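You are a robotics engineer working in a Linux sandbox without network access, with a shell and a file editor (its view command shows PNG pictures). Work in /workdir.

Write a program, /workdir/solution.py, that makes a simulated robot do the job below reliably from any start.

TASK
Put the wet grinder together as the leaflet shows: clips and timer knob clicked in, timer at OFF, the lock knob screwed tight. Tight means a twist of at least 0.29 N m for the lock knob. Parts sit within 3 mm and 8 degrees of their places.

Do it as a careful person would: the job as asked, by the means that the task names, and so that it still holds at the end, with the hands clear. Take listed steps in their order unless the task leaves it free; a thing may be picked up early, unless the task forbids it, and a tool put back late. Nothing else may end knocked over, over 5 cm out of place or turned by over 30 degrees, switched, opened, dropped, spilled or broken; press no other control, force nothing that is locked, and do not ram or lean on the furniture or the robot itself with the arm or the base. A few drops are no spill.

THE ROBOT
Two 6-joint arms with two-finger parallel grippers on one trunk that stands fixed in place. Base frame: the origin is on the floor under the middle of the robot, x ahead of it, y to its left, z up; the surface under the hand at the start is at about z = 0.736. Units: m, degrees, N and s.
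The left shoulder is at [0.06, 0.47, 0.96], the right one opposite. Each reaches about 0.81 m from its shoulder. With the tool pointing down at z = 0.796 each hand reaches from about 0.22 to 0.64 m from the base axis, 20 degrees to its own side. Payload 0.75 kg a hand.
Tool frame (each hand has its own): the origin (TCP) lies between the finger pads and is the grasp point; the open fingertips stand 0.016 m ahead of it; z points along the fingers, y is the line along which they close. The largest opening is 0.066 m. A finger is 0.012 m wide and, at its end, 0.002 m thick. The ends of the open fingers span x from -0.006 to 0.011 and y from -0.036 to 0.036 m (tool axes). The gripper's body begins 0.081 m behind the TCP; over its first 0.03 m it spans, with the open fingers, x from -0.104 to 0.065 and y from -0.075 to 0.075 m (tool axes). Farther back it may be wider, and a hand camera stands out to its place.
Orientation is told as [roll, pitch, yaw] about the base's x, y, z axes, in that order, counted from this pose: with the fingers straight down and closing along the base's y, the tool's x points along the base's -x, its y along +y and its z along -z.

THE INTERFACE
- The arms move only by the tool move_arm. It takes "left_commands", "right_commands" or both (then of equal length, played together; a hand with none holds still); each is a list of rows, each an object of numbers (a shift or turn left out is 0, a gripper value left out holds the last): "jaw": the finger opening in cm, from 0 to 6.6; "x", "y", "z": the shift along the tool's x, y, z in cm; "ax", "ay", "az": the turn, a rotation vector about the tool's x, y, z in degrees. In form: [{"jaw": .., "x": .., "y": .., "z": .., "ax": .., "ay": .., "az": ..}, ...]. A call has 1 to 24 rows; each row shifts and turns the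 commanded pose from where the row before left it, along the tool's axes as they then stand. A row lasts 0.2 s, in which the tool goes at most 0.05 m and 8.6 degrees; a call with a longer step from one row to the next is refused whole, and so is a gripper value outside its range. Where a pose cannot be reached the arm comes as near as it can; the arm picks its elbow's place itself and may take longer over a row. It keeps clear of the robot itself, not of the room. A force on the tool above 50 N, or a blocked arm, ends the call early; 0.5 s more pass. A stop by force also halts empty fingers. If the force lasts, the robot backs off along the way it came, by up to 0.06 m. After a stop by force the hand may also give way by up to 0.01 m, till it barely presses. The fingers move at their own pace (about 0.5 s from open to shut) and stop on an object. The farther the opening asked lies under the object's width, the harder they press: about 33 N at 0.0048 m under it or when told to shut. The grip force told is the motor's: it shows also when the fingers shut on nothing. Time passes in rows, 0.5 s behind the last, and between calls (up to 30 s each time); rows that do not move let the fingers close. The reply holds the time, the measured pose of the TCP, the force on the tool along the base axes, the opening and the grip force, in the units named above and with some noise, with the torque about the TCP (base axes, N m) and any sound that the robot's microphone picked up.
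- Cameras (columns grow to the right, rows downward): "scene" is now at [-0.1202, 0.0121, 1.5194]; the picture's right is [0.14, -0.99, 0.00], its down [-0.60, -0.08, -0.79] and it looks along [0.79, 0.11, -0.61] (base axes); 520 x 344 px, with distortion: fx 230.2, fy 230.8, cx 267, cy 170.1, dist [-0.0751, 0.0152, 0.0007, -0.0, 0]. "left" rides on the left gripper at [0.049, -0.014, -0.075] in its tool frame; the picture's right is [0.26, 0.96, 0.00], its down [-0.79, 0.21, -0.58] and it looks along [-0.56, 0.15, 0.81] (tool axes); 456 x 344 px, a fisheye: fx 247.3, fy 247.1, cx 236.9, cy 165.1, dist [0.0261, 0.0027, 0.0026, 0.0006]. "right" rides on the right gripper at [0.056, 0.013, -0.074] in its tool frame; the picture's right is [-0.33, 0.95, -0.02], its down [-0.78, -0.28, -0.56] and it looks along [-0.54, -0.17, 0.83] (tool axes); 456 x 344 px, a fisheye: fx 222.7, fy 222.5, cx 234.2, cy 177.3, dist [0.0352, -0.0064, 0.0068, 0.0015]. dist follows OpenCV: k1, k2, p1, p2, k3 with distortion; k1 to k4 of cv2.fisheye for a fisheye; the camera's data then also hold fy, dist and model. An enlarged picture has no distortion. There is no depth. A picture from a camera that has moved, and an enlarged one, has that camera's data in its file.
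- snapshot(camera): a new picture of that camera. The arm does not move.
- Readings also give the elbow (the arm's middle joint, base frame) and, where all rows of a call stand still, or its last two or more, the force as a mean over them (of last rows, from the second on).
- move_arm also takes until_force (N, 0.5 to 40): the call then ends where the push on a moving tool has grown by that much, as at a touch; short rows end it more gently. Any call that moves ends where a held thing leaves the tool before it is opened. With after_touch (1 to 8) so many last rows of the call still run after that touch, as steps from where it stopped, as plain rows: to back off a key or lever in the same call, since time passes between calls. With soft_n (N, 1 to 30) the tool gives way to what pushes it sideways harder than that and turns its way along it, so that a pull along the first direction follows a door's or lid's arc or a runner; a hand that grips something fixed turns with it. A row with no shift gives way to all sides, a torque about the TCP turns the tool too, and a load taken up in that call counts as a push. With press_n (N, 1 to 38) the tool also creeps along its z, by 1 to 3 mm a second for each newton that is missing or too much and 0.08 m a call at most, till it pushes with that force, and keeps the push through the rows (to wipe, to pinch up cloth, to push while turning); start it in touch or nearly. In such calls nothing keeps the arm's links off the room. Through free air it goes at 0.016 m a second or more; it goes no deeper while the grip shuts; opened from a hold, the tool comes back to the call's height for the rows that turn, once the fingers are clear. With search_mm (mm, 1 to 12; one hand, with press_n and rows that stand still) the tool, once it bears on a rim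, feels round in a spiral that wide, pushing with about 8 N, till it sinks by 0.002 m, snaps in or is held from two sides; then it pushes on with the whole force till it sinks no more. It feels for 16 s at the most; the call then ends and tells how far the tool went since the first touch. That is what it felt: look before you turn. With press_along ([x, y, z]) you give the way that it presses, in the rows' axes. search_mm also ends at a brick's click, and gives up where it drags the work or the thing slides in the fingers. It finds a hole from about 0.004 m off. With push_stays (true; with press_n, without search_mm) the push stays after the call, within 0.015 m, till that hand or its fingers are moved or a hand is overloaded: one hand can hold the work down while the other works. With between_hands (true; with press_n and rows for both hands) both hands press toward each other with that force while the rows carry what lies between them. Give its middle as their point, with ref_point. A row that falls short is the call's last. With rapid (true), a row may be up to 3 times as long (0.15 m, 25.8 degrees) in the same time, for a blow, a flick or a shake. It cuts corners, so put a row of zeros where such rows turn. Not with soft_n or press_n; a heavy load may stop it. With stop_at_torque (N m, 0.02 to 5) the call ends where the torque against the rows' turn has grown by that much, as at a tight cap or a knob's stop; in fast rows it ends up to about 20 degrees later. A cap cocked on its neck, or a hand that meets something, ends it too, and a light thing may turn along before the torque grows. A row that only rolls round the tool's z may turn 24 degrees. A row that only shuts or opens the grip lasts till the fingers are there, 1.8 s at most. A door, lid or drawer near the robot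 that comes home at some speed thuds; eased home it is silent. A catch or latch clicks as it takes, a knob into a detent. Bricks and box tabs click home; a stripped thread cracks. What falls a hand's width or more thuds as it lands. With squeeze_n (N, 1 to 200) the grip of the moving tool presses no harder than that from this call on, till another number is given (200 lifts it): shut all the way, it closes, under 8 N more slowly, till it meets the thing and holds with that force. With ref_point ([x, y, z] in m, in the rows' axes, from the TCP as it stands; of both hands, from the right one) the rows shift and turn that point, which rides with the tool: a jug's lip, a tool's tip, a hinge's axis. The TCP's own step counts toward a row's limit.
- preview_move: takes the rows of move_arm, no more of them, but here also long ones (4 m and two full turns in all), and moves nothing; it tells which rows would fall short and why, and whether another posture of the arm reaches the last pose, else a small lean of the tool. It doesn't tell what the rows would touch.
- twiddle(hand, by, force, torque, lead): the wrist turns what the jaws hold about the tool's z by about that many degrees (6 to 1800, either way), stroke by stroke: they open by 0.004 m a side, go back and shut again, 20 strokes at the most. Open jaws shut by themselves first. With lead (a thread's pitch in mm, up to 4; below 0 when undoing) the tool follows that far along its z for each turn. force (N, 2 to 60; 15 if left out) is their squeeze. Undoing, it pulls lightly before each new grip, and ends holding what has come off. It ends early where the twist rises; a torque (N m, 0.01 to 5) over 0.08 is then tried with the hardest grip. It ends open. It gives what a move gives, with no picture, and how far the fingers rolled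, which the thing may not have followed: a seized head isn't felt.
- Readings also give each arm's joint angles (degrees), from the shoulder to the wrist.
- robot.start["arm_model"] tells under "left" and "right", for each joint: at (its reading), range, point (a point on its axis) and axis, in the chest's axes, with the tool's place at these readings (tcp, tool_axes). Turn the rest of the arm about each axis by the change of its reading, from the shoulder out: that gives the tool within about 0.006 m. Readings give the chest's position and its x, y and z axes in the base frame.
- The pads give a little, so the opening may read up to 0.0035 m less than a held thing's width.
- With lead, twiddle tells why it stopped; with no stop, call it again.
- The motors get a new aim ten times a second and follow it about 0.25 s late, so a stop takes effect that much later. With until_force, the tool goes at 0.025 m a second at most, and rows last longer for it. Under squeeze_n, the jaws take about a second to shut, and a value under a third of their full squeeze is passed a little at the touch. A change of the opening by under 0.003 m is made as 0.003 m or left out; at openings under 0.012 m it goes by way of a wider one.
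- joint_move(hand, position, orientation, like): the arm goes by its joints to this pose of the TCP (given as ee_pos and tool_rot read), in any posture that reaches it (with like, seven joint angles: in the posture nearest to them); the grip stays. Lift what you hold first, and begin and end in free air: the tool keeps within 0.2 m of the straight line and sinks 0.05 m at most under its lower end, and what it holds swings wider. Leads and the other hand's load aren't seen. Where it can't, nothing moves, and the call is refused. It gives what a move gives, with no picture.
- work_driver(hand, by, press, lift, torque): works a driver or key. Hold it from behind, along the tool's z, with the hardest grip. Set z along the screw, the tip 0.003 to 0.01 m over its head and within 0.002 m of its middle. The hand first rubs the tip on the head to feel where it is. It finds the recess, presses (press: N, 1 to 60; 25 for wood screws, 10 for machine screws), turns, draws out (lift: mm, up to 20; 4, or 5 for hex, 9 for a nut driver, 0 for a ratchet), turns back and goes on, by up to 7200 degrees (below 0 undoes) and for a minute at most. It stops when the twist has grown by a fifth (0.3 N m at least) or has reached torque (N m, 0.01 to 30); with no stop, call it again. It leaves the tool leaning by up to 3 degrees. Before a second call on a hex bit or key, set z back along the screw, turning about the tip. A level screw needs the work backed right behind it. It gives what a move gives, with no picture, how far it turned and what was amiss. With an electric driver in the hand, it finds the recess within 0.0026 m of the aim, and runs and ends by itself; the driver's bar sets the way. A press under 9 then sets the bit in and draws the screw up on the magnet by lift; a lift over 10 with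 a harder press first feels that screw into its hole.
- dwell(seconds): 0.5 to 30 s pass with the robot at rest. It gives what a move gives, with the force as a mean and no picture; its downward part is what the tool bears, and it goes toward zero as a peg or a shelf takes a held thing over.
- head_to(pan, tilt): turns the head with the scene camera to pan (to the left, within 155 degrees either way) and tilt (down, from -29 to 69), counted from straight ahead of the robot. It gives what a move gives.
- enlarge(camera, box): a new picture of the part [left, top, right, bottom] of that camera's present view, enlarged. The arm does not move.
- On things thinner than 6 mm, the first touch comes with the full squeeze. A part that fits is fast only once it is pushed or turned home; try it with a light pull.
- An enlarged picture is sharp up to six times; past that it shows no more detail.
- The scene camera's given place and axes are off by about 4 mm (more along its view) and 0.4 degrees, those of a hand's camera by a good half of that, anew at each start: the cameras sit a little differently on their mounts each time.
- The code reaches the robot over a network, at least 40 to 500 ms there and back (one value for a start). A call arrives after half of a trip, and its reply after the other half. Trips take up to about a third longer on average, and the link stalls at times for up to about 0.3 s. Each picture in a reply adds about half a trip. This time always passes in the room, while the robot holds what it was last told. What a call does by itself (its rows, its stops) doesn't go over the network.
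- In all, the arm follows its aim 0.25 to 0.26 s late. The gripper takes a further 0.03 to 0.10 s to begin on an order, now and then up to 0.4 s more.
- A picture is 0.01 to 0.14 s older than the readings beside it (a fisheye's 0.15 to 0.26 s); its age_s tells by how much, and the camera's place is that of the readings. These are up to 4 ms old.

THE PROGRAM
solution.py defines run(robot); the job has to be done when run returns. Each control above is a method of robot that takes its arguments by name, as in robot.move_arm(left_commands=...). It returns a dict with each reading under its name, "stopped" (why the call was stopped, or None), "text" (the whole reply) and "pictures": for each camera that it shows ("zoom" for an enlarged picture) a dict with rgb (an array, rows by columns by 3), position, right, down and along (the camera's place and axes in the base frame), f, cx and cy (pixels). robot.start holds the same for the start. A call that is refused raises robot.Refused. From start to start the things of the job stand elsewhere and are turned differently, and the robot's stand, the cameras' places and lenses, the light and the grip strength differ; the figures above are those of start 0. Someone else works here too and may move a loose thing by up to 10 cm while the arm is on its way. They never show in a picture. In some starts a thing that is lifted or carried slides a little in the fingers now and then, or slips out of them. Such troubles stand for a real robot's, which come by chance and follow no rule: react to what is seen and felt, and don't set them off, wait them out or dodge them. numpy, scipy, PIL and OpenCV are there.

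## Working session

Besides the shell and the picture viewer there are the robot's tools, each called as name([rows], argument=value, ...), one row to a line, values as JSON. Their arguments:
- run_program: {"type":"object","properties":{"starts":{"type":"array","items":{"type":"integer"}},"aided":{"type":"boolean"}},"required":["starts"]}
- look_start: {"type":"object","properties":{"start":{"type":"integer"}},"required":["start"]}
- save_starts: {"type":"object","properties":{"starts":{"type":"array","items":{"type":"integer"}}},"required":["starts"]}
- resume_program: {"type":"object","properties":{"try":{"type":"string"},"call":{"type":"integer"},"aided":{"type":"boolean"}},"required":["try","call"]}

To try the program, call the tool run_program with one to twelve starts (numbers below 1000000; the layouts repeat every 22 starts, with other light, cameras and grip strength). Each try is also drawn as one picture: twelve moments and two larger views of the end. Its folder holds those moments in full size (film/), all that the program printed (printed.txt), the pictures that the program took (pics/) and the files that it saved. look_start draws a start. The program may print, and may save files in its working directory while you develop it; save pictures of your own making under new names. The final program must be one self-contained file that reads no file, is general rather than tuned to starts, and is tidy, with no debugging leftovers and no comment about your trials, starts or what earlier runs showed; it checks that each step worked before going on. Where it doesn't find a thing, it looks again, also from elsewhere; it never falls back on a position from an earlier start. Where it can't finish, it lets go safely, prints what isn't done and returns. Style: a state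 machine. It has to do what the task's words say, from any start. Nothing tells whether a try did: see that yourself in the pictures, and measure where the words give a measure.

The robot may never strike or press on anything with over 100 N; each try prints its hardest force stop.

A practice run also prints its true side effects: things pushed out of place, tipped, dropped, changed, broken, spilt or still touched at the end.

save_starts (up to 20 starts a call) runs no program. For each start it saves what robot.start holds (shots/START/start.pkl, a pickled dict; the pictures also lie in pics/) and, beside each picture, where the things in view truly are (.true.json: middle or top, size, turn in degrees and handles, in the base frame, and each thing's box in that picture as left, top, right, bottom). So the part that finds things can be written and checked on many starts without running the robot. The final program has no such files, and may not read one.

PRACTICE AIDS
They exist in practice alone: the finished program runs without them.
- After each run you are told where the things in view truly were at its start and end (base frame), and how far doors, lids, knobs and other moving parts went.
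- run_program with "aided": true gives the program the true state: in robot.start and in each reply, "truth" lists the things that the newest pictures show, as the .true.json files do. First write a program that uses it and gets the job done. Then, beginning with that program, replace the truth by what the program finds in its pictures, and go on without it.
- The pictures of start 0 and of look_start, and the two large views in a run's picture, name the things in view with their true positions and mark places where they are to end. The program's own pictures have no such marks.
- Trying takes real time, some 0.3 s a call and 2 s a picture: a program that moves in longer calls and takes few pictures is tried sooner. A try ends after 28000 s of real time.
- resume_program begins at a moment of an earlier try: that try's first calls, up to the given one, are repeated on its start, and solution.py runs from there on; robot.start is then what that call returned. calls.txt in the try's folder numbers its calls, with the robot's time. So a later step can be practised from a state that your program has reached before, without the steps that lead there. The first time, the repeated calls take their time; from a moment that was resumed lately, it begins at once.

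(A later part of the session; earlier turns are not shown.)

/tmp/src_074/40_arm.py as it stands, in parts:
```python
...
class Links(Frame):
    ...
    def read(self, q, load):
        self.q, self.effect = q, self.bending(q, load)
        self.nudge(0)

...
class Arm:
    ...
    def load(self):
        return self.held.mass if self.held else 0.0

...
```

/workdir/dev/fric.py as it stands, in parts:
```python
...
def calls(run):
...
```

```bash
cd /workdir && cat src/60_planner.py
```

```text
# ---------------------------------------------------------------- planning holds and ways

PICK_GAP, RELEASE_GAP = 14 * MM, 7 * MM  # how much wider than a part the fingers open
HOVER = 35 * MM
ANY = (-np.inf, np.inf)
LEDGE = [pose(R=rot_z(a * DEG)) @ place(-133, 0, BASE_TOP + 27.9) for a in (-24, -12, 0, 12)]  # for a stone, beside the drum


def distances(points, obstacles, limit):
    low, high = (f(points.reshape(-1, 3), axis=0) for f in (np.min, np.max))
    near = [body for body in obstacles
            if np.linalg.norm(body.middle - np.clip(body.middle, low, high)) < 1.1 * body.shape.reach + limit]
    return np.min([np.full(points.shape[:-1], limit)] + [body.distance(points, limit) for body in near], axis=0)


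def strain(arm, poses, care, shoulder=ANY):
    """How awkward hand poses are for an arm whose shoulder should stay in a range; infinite where it does not reach them.

    The more care a heavy load or a fine fit needs, the more a stretched elbow counts.
    """
    q = arm.joints(poses)
    _, _, elbow, roll, pitch, spin = np.moveaxis(np.abs(q) / DEG, -1, 0)
    cost = ((0.12 + care) * (np.maximum(56 - elbow, 0) / 10) ** 2 + (np.maximum(47 - elbow, 0) / 9) ** 2
            + 0.2 * (roll / 70) ** 2 + 0.2 * (np.maximum(28 - pitch, 0) / 8) ** 2 + 0.25 * (spin / 140) ** 4)
    cost = cost + np.minimum(0.6 * np.abs(q[..., 1] - np.clip(q[..., 1], *shoulder)) / DEG, 5)
    return np.where(leeway(q) > 1.5 * DEG, cost, np.inf)


def crowding(arm, T, opening, obstacles, most=5 * MM, every=1):
    """How tight it is around the hand in a pose; infinite where it does not fit."""
    points, need = (values[::every] for values in arm.cloud(min(opening, WIDEST)))
    gaps = distances(apply(T, points), obstacles, 2 * most)
    for shaft in [apply(inverse(T), body.point(SHAFT)) for body in obstacles if body.name == "base"]:
        gaps, need = np.r_[gaps, arm.palm.shape.distance(shaft).min() - 3 * MM], np.r_[need, most]
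    room = min((gaps / np.minimum(need, most)).min(), gaps.min() / MM)
    return 1.5 * (2 - room) ** 3 + 100 * max(0.7 - room, 0) ** 2 if gaps.min() > -0.5 * most else np.inf


def stop_short(arm, T, opening, obstacles, slack, berth=5 * MM, every=1):
    """The cost of the lack of room around a pose, and how far over it, up to a slack, the hand best stops."""
    best = (np.inf, 0.0)
    for height in np.arange(slack, -MM, -5 * MM):
        cost = crowding(arm, shifted(T, height * UP), opening, obstacles, berth, every)
        best = min(best, (cost + 400 * height, height))
        if cost >= best[0]:
            break
    return best


class Options:
    """The poses in which a hand can hold a part that stands somewhere, by hold and by like turn of the part.

    Each of the helps is a cost, a spin of the cradle and a motion that brings the hand where the arm reaches better.
    """
    slack = 0.0  # how much higher the hand may stay where room is short

    def __init__(self, arm, part, where, grips, widths, extra, rise, obstacles, helps=(), shoulder=ANY):
        care = part.mass
        if part.name == "clip" and np.allclose(where, part.seat.world):
            care, where, obstacles = 1.0, part.goal, [body for body in obstacles if body.name != "stone"]
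        self.arm, self.widths, self.obstacles, self.berth = arm, widths, obstacles, part.kind.berth
        self.poses = (where @ part.sized(part.kind.alike))[None] @ grips[:, None]
        slant = self.poses[..., 2, 1]
        self.cost = np.where((self.poses[..., 2, 2] < 0.05) & (np.abs(slant) < 0.6), extra[:, None] + (slant / 0.3) ** 2, np.inf)
        fair = np.isfinite(self.cost)
        helps = [(0, 0, np.eye(4)), *helps]
        costs = [cost + sum(strain(arm, pose(z * UP) @ motion @ self.poses[fair], care, shoulder) for z in (0, rise))
                 for cost, _, motion in helps]
        self.spins = np.zeros(fair.shape)
        self.spins[fair] = np.array([spin for _, spin, _ in helps])[np.argmin(costs, axis=0)]
        self.cost[fair] += np.min(costs, axis=0)
        self.crowding, self.checks = np.zeros(fair.shape), np.zeros(fair.shape, int)

    def spin(self, hold):
        return self.spins[hold, self.cost[hold].argmin()]

    def best(self, hold=None):
        """The cost, the hold and the pose of the best option; the room is checked only as far as is needed."""
        while True:
            h = self.cost.min(1).argmin() if hold is None else hold
            index = h, self.cost[h].argmin()
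            if self.checks[index] == 2 or np.isinf(self.cost[index]):
                return self.cost[index], h, self.poses[index]
            every = 1 if self.checks[index] else 11
            cost = stop_short(self.arm, self.poses[index], self.widths[h], self.obstacles, self.slack, self.berth, every)[0]
            self.cost[index] += cost - self.crowding[index]
            self.crowding[index], self.checks[index] = cost, self.checks[index] + 1

    def favour(self, other, weight):
        """Prefers, for each hold, the poses in which the wrist stands as in the other's best."""
        best = other.poses[range(len(other.cost)), other.cost.argmin(1)]
        self.cost += weight * ((self.arm.joints(self.poses) - self.arm.joints(best[:, None]))[..., [3, 5]] ** 2).sum(-1)

    def shun(self, hands):
        """Makes the poses dearer in which the hand is turned as in one of these."""
        for hand in hands:
            self.cost += 2 * ((self.poses[..., :3, :3] * hand[:3, :3]).sum((-1, -2)) > 1 + 2 * np.cos(20 * DEG))

    def by_hold(self):
        return np.array([self.best(h)[0] for h in range(len(self.cost))])


class Plan:
    """Which arm takes a part in which hold, where it sets it down on the way, and how far the cradle is spun for it."""

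    def __init__(self, cost, arm, part, hold, hand, stopover=None, spin=0.0):
        self.cost, self.arm, self.part, self.stopover, self.spin = cost, arm, part, stopover, spin
        self.width = part.kind.holds[hold].width * part.scale
        self.seat, self.hand, self.grip = part.seat, hand, inverse(part.world) @ hand

    def over(self, height):
        """The hand's pose at a height over its hold on the part as that now stands."""
        return self.arm.above(self.part.world @ self.grip, height)

    def turned(self, angle):
        """The same plan with the hand farther round the part's axis."""
        plan = copy.copy(self)
        plan.grip = pose(R=rot_z(angle)) @ self.grip
        plan.hand = self.part.world @ plan.grip
        return plan


class Planner:
    def __init__(self, scene):
        self.scene = scene
        self.uneven = []  # places on the boards where nothing should be set down
        self.failed = []  # plans that did not work out
        self.fouling = {}  # by arm and kind: how near the hand comes to the part itself in each hold

    def rise(self, part):
        """How high over its seat a part is free to move sideways."""
        bottom = apply(part.seat.world, part.cloud())[:, 2].min()
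        rim = self.scene.drum.point(self.scene.drum.shape.top * UP)[2] if "cradle" in (part.name, part.kind.on) else 0
        return max(part.entry, rim - bottom) + 10 * MM

    def options(self, arm, part, where, gap, rise, extra, helps=(), shoulder=ANY):
        grips = self.grips(part, part.kind.holds)
        widths = [hold.width * part.scale + gap for hold in part.kind.holds]
        if (arm, part.kind) not in self.fouling:
            self.fouling[arm, part.kind] = np.array([crowding(arm, part.world @ T, width - gap + PICK_GAP, [part], 2.5 * MM)
                                                     for T, width in zip(grips, widths)])
        return Options(arm, part, where, grips, widths, extra + self.fouling[arm, part.kind], rise,
                       self.scene.obstacles(part), helps, shoulder)

    @staticmethod
    def shoulder_ranges(arm, part, point):
        """The shoulder's angles for taking a part at a point and for setting it down. It may not lift a stone far out."""
        if part.name != "stone":
            return ANY, ANY
        angle = np.clip(arm.joints(tool_pose(point, heading_of(point - arm.root[:3, 3]), 22 * DEG))[1], 28 * DEG, 47 * DEG)
        return (-np.inf, angle), (angle, np.inf)

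    @staticmethod
    def grips(part, holds):
        grips = part.sized([hold.T for hold in holds])
        grips[:, :3, 3] += (part.scale - 1) * grips[:, :3, :3] @ FINGERTIP
        return grips

    def spins(self, part):
        angles = np.arange(-180, 180, 15) * DEG if part.kind.on == "cradle" else []
        return [(1 + 0.5 * abs(angle), angle, about(self.scene.base.at, rot_z(angle))) for angle in angles]

    def plan(self, part):
        """The easiest way to bring a part to its seat."""
        arms, own = self.scene.arms, np.array([hold.cost for hold in part.kind.holds])
        if part.mass > HEAVY:
            arms = [min(arms, key=lambda arm: np.linalg.norm(part.at - arm.shoulder.at))]
        take, seat, lower, plans = {}, {}, {}, []
        for arm in arms:
            higher, lower[arm] = self.shoulder_ranges(arm, part, part.at)
            take[arm] = self.options(arm, part, part.world, PICK_GAP, HOVER, 0 * own, [(3, 0, arm.leaning(part.at, 12 * DEG))], higher)
            take[arm].shun([plan.hand for plan in self.failed if plan.arm is arm and plan.part is part])
            options = self.options(arm, part, part.seat.world, RELEASE_GAP, part.entry + 7 * MM, own, self.spins(part), lower[arm])
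            options.slack = part.kind.slack
            seat[arm] = options.by_hold()
            take[arm].favour(options, 0.4 * (part.mass > HEAVY))
            costs = take[arm].by_hold() + seat[arm]
            h = costs.argmin()
            plans.append(Plan(costs[h], arm, part, *take[arm].best(h)[1:], spin=options.spin(h)))
        best, detour = min(plans, key=lambda plan: plan.cost), 5.0
        if best.cost > detour + min(costs.min() for costs in seat.values()):
            legs = []
            for where in self.stopovers(part):
                down = [self.options(arm, part, where, RELEASE_GAP, HOVER, take[arm].cost.min(1) + detour, (), lower[arm])
                        for arm in arms if np.isfinite(take[arm].cost).any()]
                up = [self.options(arm, part, where, PICK_GAP, HOVER, seat[arm], (), self.shoulder_ranges(arm, part, where[:3, 3])[0])
                      for arm in arms if np.isfinite(seat[arm]).any()]
                legs += [(a.cost.min() + b.cost.min(), a, b, where) for a in down for b in up
                         if a.cost.min() + b.cost.min() < best.cost]
            for bound, down, up, where in sorted(legs, key=lambda leg: leg[0]):
                if bound > best.cost - 0.5:
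                    break
                if down.cost.min() + up.best()[0] < best.cost and down.best()[0] + up.best()[0] < best.cost:
                    best = Plan(down.best()[0] + up.best()[0], down.arm, part, *take[down.arm].best(down.best()[1])[1:], where)
        return best

    def stopovers(self, part):
        """Free places on the boards, the base and the fitted cover where a part can lie for a new hold."""
        scene, base = self.scene, self.scene.base
        radius = np.linalg.norm(part.shape.half[:2])
        top = base.shape.solids[0].corners
        middle, half = (top.max(0) + top.min(0)) / 2, np.ptp(top, axis=0) / 2 - radius - 6 * MM
        rim = [middle + half * (x, y, 0) for s in (-1, 1) for t in np.linspace(-0.85, 0.85, 7) for x, y in ((s, t), (t, s))]
        rim += list(0.06 * Round.spokes(1, 0.7))
        spots = scene.ground(np.vstack([base.point(rim), GRID[::3, ::3].reshape(-1, 3)]), part)
        foot = radius * (0.65 if part.name == "stone" else 1) + 4 * MM
        around = scene.ground(spots[:, None] + foot * Round.spokes(1, 0.7), part, -3 * MM)
        free = distances(spots + 8 * MM * UP, scene.known(part, base), 0.1) > radius + 8 * MM
        free &= (np.ptp(around[..., 2], axis=1) < MM) & (spots[:, 2] > scene.table.at[2] + MM)
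        for point in self.uneven + [base.at, scene.drum.at]:
            free &= np.linalg.norm((spots - point)[:, :2], axis=1) > radius + 0.07
        free &= np.linalg.norm(spots - base.point(MM * np.array(STUB)), axis=1) > radius + 8 * MM
        free |= (around[..., 2] > base.point(0.17 * UP)[2]).all(1)
        far = np.max([np.linalg.norm((spots - arm.root[:3, 3])[:, :2], axis=1) for arm in scene.arms], axis=0)
        on_base = np.arange(len(spots)) < len(rim)
        chosen, free = list(np.flatnonzero(free & on_base)), free & ~on_base
        for _ in range(16):
            if free.any():
                chosen.append(np.where(free, far, np.inf).argmin())
                free &= np.linalg.norm(spots - spots[chosen[-1]], axis=1) > 0.03
        rest = part.kind.rests[1 if part.name == "clip" else 0]
        ledge = [T for T in base.world @ base.sized(LEDGE) if distances(T[:3, 3], scene.known(part, base, scene.drum), 0.1) > radius]
        return ledge * (part.name == "stone") + [part.resting(spots[k], rot_z(yaw * DEG) @ rest)
                                                 for k in chosen for yaw in np.arange(0, part.kind.period(rest), 20)]

    def settings(self, arm, where, rise):
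        """The options for setting down the held part as it now lies in the hand."""
        return Options(arm, arm.held, where, arm.hand.seen_from(arm.held)[None], [arm.width + RELEASE_GAP], np.zeros(1),
                       rise, self.scene.obstacles(arm.held), [(4, 0, arm.leaning(where[:3, 3], 4 * DEG))],
                       (arm.q[1], np.inf) if arm.spent else ANY)

    def placing(self, arm, where, rise, like=None):
        """The best pose of the hand, or the one like a given pose, for setting down the held part at a place, if there is one."""
        options = self.settings(arm, where, rise)
        options.slack = arm.held.kind.slack
        if like is not None:
            likeness = (options.poses[..., :3, :3] * like[:3, :3]).sum((-1, -2))
            options.cost[likeness < likeness.max()] = np.inf
        cost, _, T = options.best()
        return T if cost < np.inf else None

    def resting_place(self, arm):
        """The free place where the held part is most easily set down, if there is one."""
        places = [(self.settings(arm, where, HOVER), where) for where in self.stopovers(arm.held)]
        best = (np.inf, None)
        for options, where in sorted(places, key=lambda place: place[0].cost.min()):
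            if options.cost.min() < best[0] and options.best()[0] < best[0]:
                best = (options.best()[0], where)
        return best[1]

    def pressing(self, part, busy):
        """The plan for pressing on a part with the shut fingertips."""
        presses, plans = CLIP_PRESSES if part.name == "clip" else KNOB_PRESSES, []
        helps = [(0.4 * cost, spin, motion) for cost, spin, motion in self.spins(part) if not self.scene.helper]
        for arm in (arm for arm in self.scene.arms if arm is not self.scene.helper):
            extra = np.array([press.cost for press in presses]) + 0.5 * (arm is not busy)
            options = Options(arm, part, part.world, self.grips(part, presses), 0 * extra, extra, 10 * MM,
                              self.scene.obstacles(part), helps)
            cost, h, T = options.best()
            plans.append(Plan(cost, arm, part, 0, T, spin=options.spin(h)))
        return self.cheapest(plans, f"no hand can press the {part.name}")

    def steadying(self, arm, stone):
        """The pose in which shut fingertips rest on a stone's outer end, leaning away from the other hand."""
        outward = unit((stone.at - self.scene.cradle.at) * FLAT)
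        R = rotation(25 * DEG * np.cross(UP, outward)) @ rot_z(heading_of(outward) - arm.sign * np.pi / 2) @ FINGERS_DOWN
        return pose(stone.at + stone.scale * (14 * outward + 28 * UP) * MM - R @ FINGERTIP, R)

    @staticmethod
    def cheapest(plans, complaint):
        best = min(plans, key=lambda plan: plan.cost)
        if np.isinf(best.cost):
            raise Trouble(complaint)
        return best

    # drawing things nearer

    def base_shift(self, worth):
        """The straight shift that brings the base nearest to the arms, clear of all else, if it gains enough reach."""
        scene, base = self.scene, self.scene.base
        foot = base.shape.solids[1]
        outline = foot.surface(0.02)
        outline = outline[(outline[:, 2] < 2 * MM) & (foot.distance(outline + 0.02 * UP) > -MM)]
        outline = base.point(np.vstack([outline + z * UP for z in (-0.04, 0.005, 0.015, 0.04)]))
        shifts = np.array([(x, y, 0) for x in np.arange(0, -0.2, -0.005) for y in np.arange(-0.08, 0.081, 0.005)])
        length, moved = np.linalg.norm(shifts, axis=1), outline + shifts[:, None]
        overhang = (np.polyval(scene.front, moved[..., 1]) - moved[..., 0]).max(1)
        left, right = (np.linalg.norm((base.at + shifts - arm.root[:3, 3])[:, :2], axis=1) for arm in scene.arms)
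        cost = (np.maximum(right, 0.53) + 1.5 * np.maximum(right, 0.6) + 0.4 * np.maximum(left, 0.53)
                + np.maximum(left, 0.6) + 3 * np.maximum(left, 0.62) + 0.1 * length + 1.2 * np.maximum(overhang, 0))
        free = (overhang < 40 * MM) & (moved[..., 0].min(1) > 0.205) & (cost < cost[length.argmin()] - worth) & (length > 9 * MM)
        needs = [(other, other.distance(outline, (3 if other in scene.boards else 8) * MM).min() - MM)
                 for other in scene.boards + scene.known(base)]
        for shift in shifts[free][np.argsort(cost[free])]:
            if all(other.distance(outline + share * shift, 8 * MM).min() > need
                   for share in np.linspace(1, 0, 12) for other, need in needs):
                return shift
        return None

    def pulling(self, shift, busy):
        """The plan for taking the base by its shaft so as to shift it, if an arm reaches."""
        base, plans = self.scene.base, []
        for arm in self.scene.arms:
            own = np.array([hold.cost for hold in base.kind.holds]) + 0.3 * (arm is not busy)
            options = self.options(arm, base, base.world, 2 * PICK_GAP, HOVER, own)
            options.cost += 4 * (1 - (options.poses[..., :3, 1] @ unit(shift)) ** 2)
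            options.cost += 2 * (arm.joints(options.poses)[..., 5] / (100 * DEG)) ** 4
            cost, h, T = options.best()
            plans += [Plan(cost, arm, base, h, T)] * int(cost < np.inf)
        return min(plans, key=lambda plan: plan.cost, default=None)

    @staticmethod
    def towing(arm, step):
        """Postures that draw the fingertips along a step.

        The hand swings round them, so that waist and wrist do the work and shoulder and elbow stand still.
        """
        T, shoulder, postures = arm.hand.world, arm.shoulder.at * FLAT, []
        tip, wrist = apply(T, np.array([FINGERTIP, -WRIST * UP])) * FLAT
        reach, hand = np.linalg.norm(wrist - shoulder), np.linalg.norm(wrist - tip)
        side = np.sign(np.cross(shoulder - tip, wrist - tip)[2])
        for share in eased(int(np.linalg.norm(step) / (4 * MM)) + 3):
            inward = shoulder - tip - share * step
            cos = (inward @ inward + hand ** 2 - reach ** 2) / (2 * np.linalg.norm(inward) * hand)
            turn = heading_of(inward) + side * np.arccos(np.clip(cos, -1, 1)) - heading_of(wrist - tip)
            q = arm.joints(shifted(about(tip, rot_z(turn)) @ T, share * step))
            if not -0.35 < cos < 1 or leeway(q) < 0:
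                break
            postures.append(np.r_[q[0], arm.q[1:3], q[3:]])
        return np.array(postures)

    def skimming(self, arm):
        """Postures in which the elbow raises the held part a little, it is towed nearer as far as there is room, and set down."""
        part, obstacles, bend = arm.held, self.scene.obstacles(arm.held), np.eye(6)[2] * DEG
        points = np.vstack([apply(part.seen_from(arm.hand), part.cloud()), arm.cloud(arm.width)[0][::3]])

        def room(q):
            return distances(apply(arm.pose_at(q), points), obstacles, 10 * MM).min()

        way = [arm.q - bend, arm.q - 2.5 * bend]
        for q in self.towing(arm, 0.1 * unit((arm.shoulder.at - part.at) * FLAT)):
            if room(q - 2.5 * bend) < 5 * MM:
                break
            way.append(q - 2.5 * bend)
        while room(way[-1]) > 0 and leeway(way[-1]) > -3 * DEG:
            way.append(way[-1] + 0.4 * bend)
        return np.array(way)

    # turning things on the shaft

    @staticmethod
    def arc(arm, T, hub, angle):
        """How a hand that holds something as in T best turns it about the vertical: a cost, where it starts, how far it gets."""
        step = np.copysign(5 * DEG, angle)
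        ring = np.array([about(hub, rot_z(k * step)) for k in range(144)]) @ T
        costs = strain(arm, ring, 0)
        costs[1:][np.abs(np.diff(arm.joints(ring), axis=0)).max(1) > 15 * DEG] = np.inf
        for count in range(min(int(angle / step) + 1, 60), 0, -1):
            worst = np.lib.stride_tricks.sliding_window_view(costs, count + 1).max(1)
            if worst.min() < 0.75:
                return worst.min(), ring[worst.argmin()], step * min(angle / step, count)
        return np.inf, T, 0.0

    def stroke(self, part, angle, busy):
        """The plan for taking a part that sits on the shaft so as to turn it by as much of an angle as can be."""
        plans = []
        for arm in self.scene.arms:
            options = self.options(arm, part, part.world, PICK_GAP, 0, np.array([hold.cost for hold in part.kind.holds]))
            for h in np.unique(options.poses[:, 0, 2, 0].round(1), return_index=True)[1]:
                cost, T, spin = self.arc(arm, options.poses[h, 0], part.at, angle)
                cost += part.kind.holds[h].cost + 0.5 * (arm is not busy) + 2 * abs(angle) / max(abs(spin), DEG)
                cost += crowding(arm, T, options.widths[h], self.scene.obstacles()) + strain(arm, shifted(T, HOVER * UP), 0)
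                plans.append(Plan(cost, arm, part, h, T, spin=spin))
        return self.cheapest(plans, f"no hand can turn the {part.name}")

    # ways through free air

    @staticmethod
    def ladder(arm, q, ceiling):
        """Postures that raise the hand step by step, drawing it in where the arm does not reach."""
        rungs, T = [q], arm.pose_at(q)
        while T[2, 3] < ceiling:
            T = arm.above(T, 15 * MM)
            for _ in range(12):
                q = arm.joints(T)
                if q[4] >= min(18 * DEG, rungs[0][4]) and abs(q[3] - rungs[-1][3]) < 15 * DEG:
                    break
                T = pose(T[:3, 3], arm.pose_at(np.r_[q[:3], rungs[-1][3:]])[:3, :3])
            if leeway(q) < -2 * DEG:
                break
            rungs.append(q)
        return np.array(rungs)

    @staticmethod
    def paced(corners, pace):
        """Postures, one for each row, along a line of postures, with a rest at its peak for the shoulder to get there."""
        corners = np.vstack([np.linspace(a, b, int(np.abs(b - a).max() / 0.1) + 2)[:-1]
                             for a, b in zip(corners, corners[1:])] + [corners[-1:]])
        poses = [forward(q)[0] for q in corners]
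        steps = np.array([difference(b, a) for a, b in zip(poses, poses[1:])])
        rows = np.max([np.linalg.norm(steps[:, :3], axis=1) / 0.042, np.linalg.norm(steps[:, 3:], axis=1) / (7.8 * DEG),
                       np.abs(np.diff(corners, axis=0)).max(1) / (14 * DEG)], axis=0) / pace
        way = np.r_[0, np.cumsum(rows + 1e-6)]
        peak = (corners[:, 1] + corners[:, 2] / 2).argmin()
        stations = np.sort(np.r_[eased(int(way[-1]) + 3) * way[-1], [way[peak]] * 4 * int(0.01 < way[peak] < way[-1] - 0.01)])
        return np.array([np.interp(stations, way, joint) for joint in corners.T]).T

    def route(self, arm, goal, jaw, lift):
        """Postures that raise the hand by at least the lift and lead it, with what it holds, over everything to a pose."""
        widths = np.linspace(arm.width, min(jaw, WIDEST), int(abs(jaw - arm.width) / 0.025 + 1.8))
        points, obstacles = np.vstack([arm.cloud(width)[0][::3] for width in widths]), self.scene.obstacles(arm.held)
        if arm.held:
            points = np.vstack([points, apply(arm.held.seen_from(arm.hand), arm.held.cloud())])
        if leeway(arm.joints(goal)) < -2 * DEG:
            raise Trouble(f"the {arm.side} arm does not reach that far")
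        ladders = [self.ladder(arm, q, self.scene.table.at[2] + 0.36) for q in (arm.q, arm.joints(goal))]
        heights = [np.array([arm.pose_at(q)[2, 3] for q in ladder]) for ladder in ladders]
        best = (-np.inf, 0, 0)
        for level in np.arange(min(h[0] for h in heights), max(h[-1] for h in heights) + 0.02, 0.02):
            i, j = (min((h < max(level, h[0] + least)).sum(), len(h) - 1) for h, least in zip(heights, (lift, 0)))
            corners = self.crossing(arm, ladders[0][i], ladders[1][j])
            way = np.vstack([np.linspace(a, b, int(np.abs((b - a) * [3, 3, 2, 1, 1, 0.5]).max() / 0.1) + 2)
                             for a, b in zip(corners, corners[1:])])
            need = (30 if len(corners) > 2 and arm.load < LIGHT else 17 + 1.5 * arm.load) * MM  # a quick, stretched arm sinks
            room = min(distances(apply(arm.pose_at(self.levelled(arm, q, goal)), points), obstacles, need).min() for q in way)
            best = max(best, (room - need - 0.01 * level, i, j))
            if room >= min(need, 0.1 * np.abs(corners[-1] - corners[0]).max() - 2 * MM):
                break
        _, i, j = best
        corners = np.vstack([ladders[0][:i], self.crossing(arm, ladders[0][i], ladders[1][j]), ladders[1][:j][::-1]])
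        return np.array([self.levelled(arm, q, goal) for q in self.paced(corners, 0.55 if arm.load > LIGHT else 1.0)])

    @staticmethod
    def crossing(arm, a, b):
        """The corners of the way between two postures.

        Where it is stretched, the arm first goes up in shoulder and elbow, then down in both.
        """
        if min(a[2], b[2]) > arm.stretched - 3 * DEG * (arm.load < LIGHT):
            return np.array([a, b])
        foot = a + (b - a) * np.clip((a[2] - arm.stretched) / (a[2] - b[2] + 1e-9), 0, 1)
        start, end = (foot, b) if b[2] < a[2] else (a, foot)
        top = (end if b[2] < a[2] else start).copy()
        top[1:3] = np.minimum(start, end)[1:3] - 0.6 * DEG * (arm.load > LIGHT and not arm.spent)
        top[4] = min(top[4] + ((end if b[2] < a[2] else start) - top).sum(), HIGHEST[4])
        return np.array([a, start, top, end, b])

    @staticmethod
    def levelled(arm, q, goal):
        """The posture with the wrist set so that the hand leans as much as at its goal and a heavy load stays level."""
        if arm.load < HEAVY:
            return q
        T = arm.pose_at(q)
        upright = rotation(np.cross(T[:3, :3] @ goal[2, :3], UP))
        return np.r_[q[:3], arm.joints(about(apply(T, -WRIST * UP), upright) @ T)[3:]]
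```

```bash
cd /workdir && cat > /tmp/cl2.py <<'E'
import glob,os,re,pickle,numpy as np
sn=[];mv=[]
for d in sorted(glob.glob('/workdir/runs/0[67]*_start*')):
    if int(os.path.basename(d)[:3])<60 or not os.path.exists(d+'/log.txt') or not os.path.exists(d+'/calls.pkl'): continue
    L=open(d+'/log.txt').read().splitlines()
    cur=None;part=None;out=[]
    for l in L:
        w=l.split()
        if w[2]=='==':
            part=w[4]
            if w[3]=='pick' and part=='clip': cur=dict(al=[],pr=[],ins=[],plan=plan)
            if w[3]=='steady_cradle' and cur: cur['pr'].append('H')
            if w[3]=='tick_off' and part=='clip' and cur: out.append(cur);cur=None
        elif w[2]=='plan': plan=' '.join(w[4:7])
        elif cur is not None and part=='clip':
            if w[2]=='align': cur['al'].append(np.array(eval(re.findall(r'\[[^\]]*\]',l)[1]))[[0,2,4]].round(1).tolist())
            if w[2]=='press': cur['pr'].append(w[3])
            if w[2]=='insert': cur['ins'].append(eval(re.findall(r'\[[^\]]*\]',l)[0])[2])
    for c in out: print(os.path.basename(d)[:3]+os.path.basename(d)[9:].rjust(4),c['plan'],c['al'][-2:],c['ins'][-1:],' '.join(c['pr']))
    C=pickle.load(open(d+'/calls.pkl','rb'));last={}
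    for n,k,kw,r in C:
        for s in('left','right'):
            rows=kw.get(s+'_commands')
            if rows and len(rows)==1 and list(rows[0])==['jaw'] and s in last and rows[0]['jaw']>0: mv.append(np.linalg.norm(np.array(r[s+'_ee_pos'])-last[s])*1000)
            if s+'_ee_pos' in r: last[s]=np.array(r[s+'_ee_pos'])
print(len(mv),np.percentile(mv,[25,50,75,90,95]).round(2))
E
python /tmp/cl2.py
```

```text
060  46 right 5.8 58.2 [[-0.2, -0.3, 0.7], [0.6, -1.6, 1.2]] [1.0] 14
060  46 right 3.4 8.1 [[-0.5, 0.5, -0.8], [-0.5, 1.1, -3.3]] [-1.9] 14
060  47 left 3.5 61.9 [[0.3, -2.4, 0.5], [0.6, -3.1, 0.6]] [1.3] 
060  47 left 2.6 62.1 [[0.5, -2.0, 0.5], [0.8, -2.6, 1.1]] [1.3] 14
060  52 left 1.4 70.1 [[0.0, -0.2, 2.5], [1.0, -1.9, 0.8]] [-1.2] 
060  52 left 5.2 58.1 [[-0.6, -0.2, 0.9], [-0.6, -0.3, 1.3]] [-3.8] 
060  59 left 2.4 66.1 [[-0.5, 0.3, 1.3], [-0.6, 0.6, 0.7]] [-0.771] 14
060  59 left 2.4 66.0 [[0.3, -1.1, -0.6], [1.3, -3.3, -0.4]] [2.6] 
060  64 right 5.4 57.8 [[-0.5, 0.2, 1.0], [0.6, -2.3, 3.0]] [-1.1] 14 21 27 32
060  64 right 3.8 32.4 [[0.3, -0.4, 2.2], [0.5, -1.6, 0.2]] [2.1] 14 21
065  66 left 3.1 57.9 [[0.2, 0.3, -1.2], [0.2, 0.4, -1.1]] [-1.4] 14
065  66 left 4.7 61.9 [[0.1, -2.4, 0.5], [0.8, -3.8, 0.9]] [-0.063] 
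065  67 right 3.7 58.0 [[-0.2, 0.1, 0.4], [-0.1, -0.5, -0.6]] [-0.3] 14
065  67 right 2.4 62.0 [[0.7, -2.0, 0.3], [1.4, -3.2, 1.1]] [2.3] 14 21 27 32 H H 14 21
065  70 right 3.9 57.9 [[0.7, -1.6, 0.3], [1.1, -2.3, 0.6]] [1.4] 14
065  70 right 2.2 27.6 [[1.2, -1.6, -0.1], [1.8, -2.8, -0.1]] [0.146] 14 21 27
065  71 right 5.2 58.1 [[-0.1, -1.3, 1.0], [0.4, -2.1, 1.2]] [0.623] 
065  71 left 4.5 62.0 [[0.4, -1.6, 0.2], [0.9, -2.6, 0.3]] [1.9] 
065  72 left 4.9 66.2 [[-0.1, 0.5, 0.2], [-0.0, 0.4, 0.2]] [-1.9] 14 21 27
065  72 left 4.2 62.0 [[-0.8, 0.5, 0.1], [-0.8, 0.4, 0.2]] [-3.2] 14 21 27 32 H 14 21 27 32 37
065  73 right 6.3 58.3 [[-0.5, -1.1, 1.9], [0.2, -2.5, 2.6]] [1.4] 
065  73 right 3.3 0.467 [[-0.8, -0.1, -1.0], [-0.8, -0.1, -1.0]] [-3.5] 14
071  75 right 0.044 3.8 [[-0.4, 0.8, 2.5], [-0.2, 1.1, -1.2]] [-2.5] 14
071  75 right 1.2 27.9 [[0.6, -1.1, 0.1], [1.1, -2.2, 0.1]] [0.7] 14 21
071  76 right 2.5 70.0 [[-0.9, 0.1, -6.2], [-0.6, -0.4, -6.4]] [-1.8] 14
071  76 right 2.2 70.0 [[-0.3, 0.2, -5.1], [-0.4, 0.3, -6.1]] [-2.2] 14
071  77 right 5.3 58.1 [[0.9, -1.9, 0.3], [1.5, -3.0, 0.5]] [1.6] 14
071  77 right 6.8 57.9 [[-0.0, -0.6, 0.4], [0.7, -2.0, 0.9]] [-1.2] 
071  78 right 5.0 57.9 [[0.4, -1.6, 0.6], [1.0, -2.6, 0.9]] [1.3] 14 21
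071  78 right 5.1 62.1 [[-0.1, -0.2, -0.3], [0.2, -1.0, -0.8]] [-1.6] 14 21 27
071  79 right 5.7 70.0 [[-1.3, -0.6, -5.4], [-1.0, -1.1, -6.8]] [-0.5] 14 21 27 32 H H 14
071  79 right 2.4 66.0 [[-0.5, -0.4, 1.0], [-0.5, -1.2, -2.8]] [-0.8] 14 21 27 32 H H 14 21 27 32
071  80 right 3.3 58.2 [[-1.1, 0.4, -0.8], [-1.4, 0.9, -0.7]] [-2.3] 14
071  80 right 1.7 32.1 [[-0.6, 0.4, -2.0], [-0.7, 1.0, -0.6]] [-3.2] 
073  82 left 3.4 58.0 [[1.2, -1.1, 0.6], [1.9, -2.5, 1.0]] [2.9] 14
073  82 right 3.1 4.5 [[-0.5, 1.0, -0.3], [-0.6, 1.2, -0.4]] [-2.9] 
073  83 right 7.5 58.0 [[0.1, -1.4, 1.3], [0.8, -2.7, 2.2]] [0.1] 14
073  83 left 2.5 61.9 [[-0.8, 0.3, 0.3], [-0.8, 0.5, 1.8]] [-0.1] 14
073  87 right 2.3 69.9 [[-0.8, 0.3, 2.4], [-0.2, -0.4, -0.3]] [-2.4] 14
073  87 right 2.1 70.0 [[-0.4, 0.3, 0.8], [0.1, -0.3, -0.6]] [-0.3] 14
073  95 right 3.3 62.0 [[0.8, -1.9, 0.1], [0.6, -3.2, 1.2]] [1.0] 
073  95 right 0.523 7.6 [[-0.4, 0.5, -1.2], [-0.3, 0.3, -1.4]] [-3.0] 14
074 106 right 0.663 0.4 [[-0.4, 0.4, -0.4], [-0.6, 0.7, -0.6]] [-2.7] 
074 106 right 1.7 27.5 [[0.9, -1.6, 0.9], [1.2, -2.2, 1.6]] [0.383] 
074 107 right 1.5 70.3 [[0.4, -0.3, -0.7], [0.1, -0.4, -5.1]] [-1.0] 14
074  84 right 0.341 0.485 [[-0.5, 1.0, -0.4], [-0.8, 1.7, -2.9]] [-3.8] 14
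074  84 right 1.7 27.4 [[-0.2, -0.9, 0.0], [0.8, -2.8, 0.3]] [1.8] 14
074  85 right 2.1 74.0 [[-0.2, -0.1, 1.3], [-0.1, -0.4, 0.7]] [-2.1] 
074  85 right 2.4 70.0 [[-0.7, 0.4, -3.3], [-0.4, 0.2, -4.7]] [-1.1] 14
074  86 right 8.2 58.1 [[-1.5, -0.3, -0.4], [-1.1, -1.2, -0.3]] [0.3] 14 21 27 32 H H 14 21
074  98 right 2.0 70.1 [[0.1, -0.0, 1.0], [0.5, -0.8, 0.3]] [-1.2] 14 21 27 32 H 14 21 27 32 37 42 46
074  98 right 2.1 69.9 [[-0.4, 0.7, -0.6], [-0.4, -0.0, -3.1]] [-0.5] 14 21 27 32
076 108 right 2.6 7.6 [[-0.4, 0.4, -2.1], [-0.3, 0.3, -2.7]] [-2.2] 14 21 27 32
076 108 right 6.0 57.9 [[-0.5, -0.1, -0.6], [0.3, -1.5, 2.8]] [-0.5] 
076 109 right 1.6 70.0 [[-0.4, -0.2, -4.0], [-0.1, -0.8, -4.6]] [0.7] 14
076 109 right 1.5 69.9 [[1.0, 0.4, -3.6], [1.5, -0.6, -3.8]] [1.9] 14
076 110 right 3.5 58.1 [[-1.4, 1.7, -5.6], [-1.4, 1.3, -4.0]] [-1.5] 14
076 110 right 5.2 58.1 [[1.8, -0.9, 0.2], [2.3, -1.8, 0.4]] [0.053] 14
076 111 right 3.3 57.9 [[-0.7, -0.5, 1.0], [-0.5, -0.8, 1.1]] [-1.4] 14
076 111 right 3.1 58.0 [[-1.3, -0.1, 0.7], [-1.4, 0.0, 0.8]] [-2.4] 14 21 27 32 H 14 21
076 112 right 3.5 62.0 [[1.0, -2.4, 0.1], [1.6, -3.4, 0.6]] [1.5] 14
076 112 right 1.7 8.3 [[-0.7, 0.6, -3.0], [-1.0, 0.9, -4.2]] [-2.0] 14 21 27
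076 113 right 3.7 7.9 [[-0.0, 0.5, -1.3], [0.0, 0.9, -3.2]] [-2.7] 14 21 27 32 H H 14 21 27 32 37 42
076 113 left 2.2 62.0 [[-0.7, -0.5, 0.3], [-0.8, -0.3, 0.7]] [1.0] 14 21 27 32 H H 14 21
077 114 right 1.8 0.6 [[-0.3, 0.2, 3.8], [-0.5, 1.1, -0.4]] [-3.1] 14
077 116 left 5.7 66.1 [[0.2, -1.4, 0.0], [0.9, -3.4, 0.6]] [0.9] 14 21 27
077 117 right 1.2 3.7 [[-0.7, 0.3, -1.4], [-0.7, 0.1, -2.0]] [-0.729] 14
077 117 right 2.5 62.0 [[0.0, 0.2, -0.0], [-0.1, 0.3, -0.1]] [-0.831] 
077 118 left 3.6 58.0 [[0.5, -1.7, 1.4], [1.1, -3.1, 0.3]] [1.3] 14 21 27 32 H 14 21
077 118 left 3.4 57.9 [[0.4, -2.1, 0.4], [1.3, -3.7, 0.7]] [1.7] 14 21
077 119 right 0.448 4.1 [[-0.5, 0.4, -3.7], [-0.7, 0.7, -3.4]] [-3.4] 14
077 120 right 1.1 70.1 [[-0.5, 0.3, 0.6], [-0.4, 0.1, 0.4]] [0.8] 14
077 120 right 1.3 70.0 [[0.1, 0.1, 1.6], [0.3, -0.1, 0.4]] [2.5] 14
331 [0.1  0.41 0.95 1.7  2.07]
```

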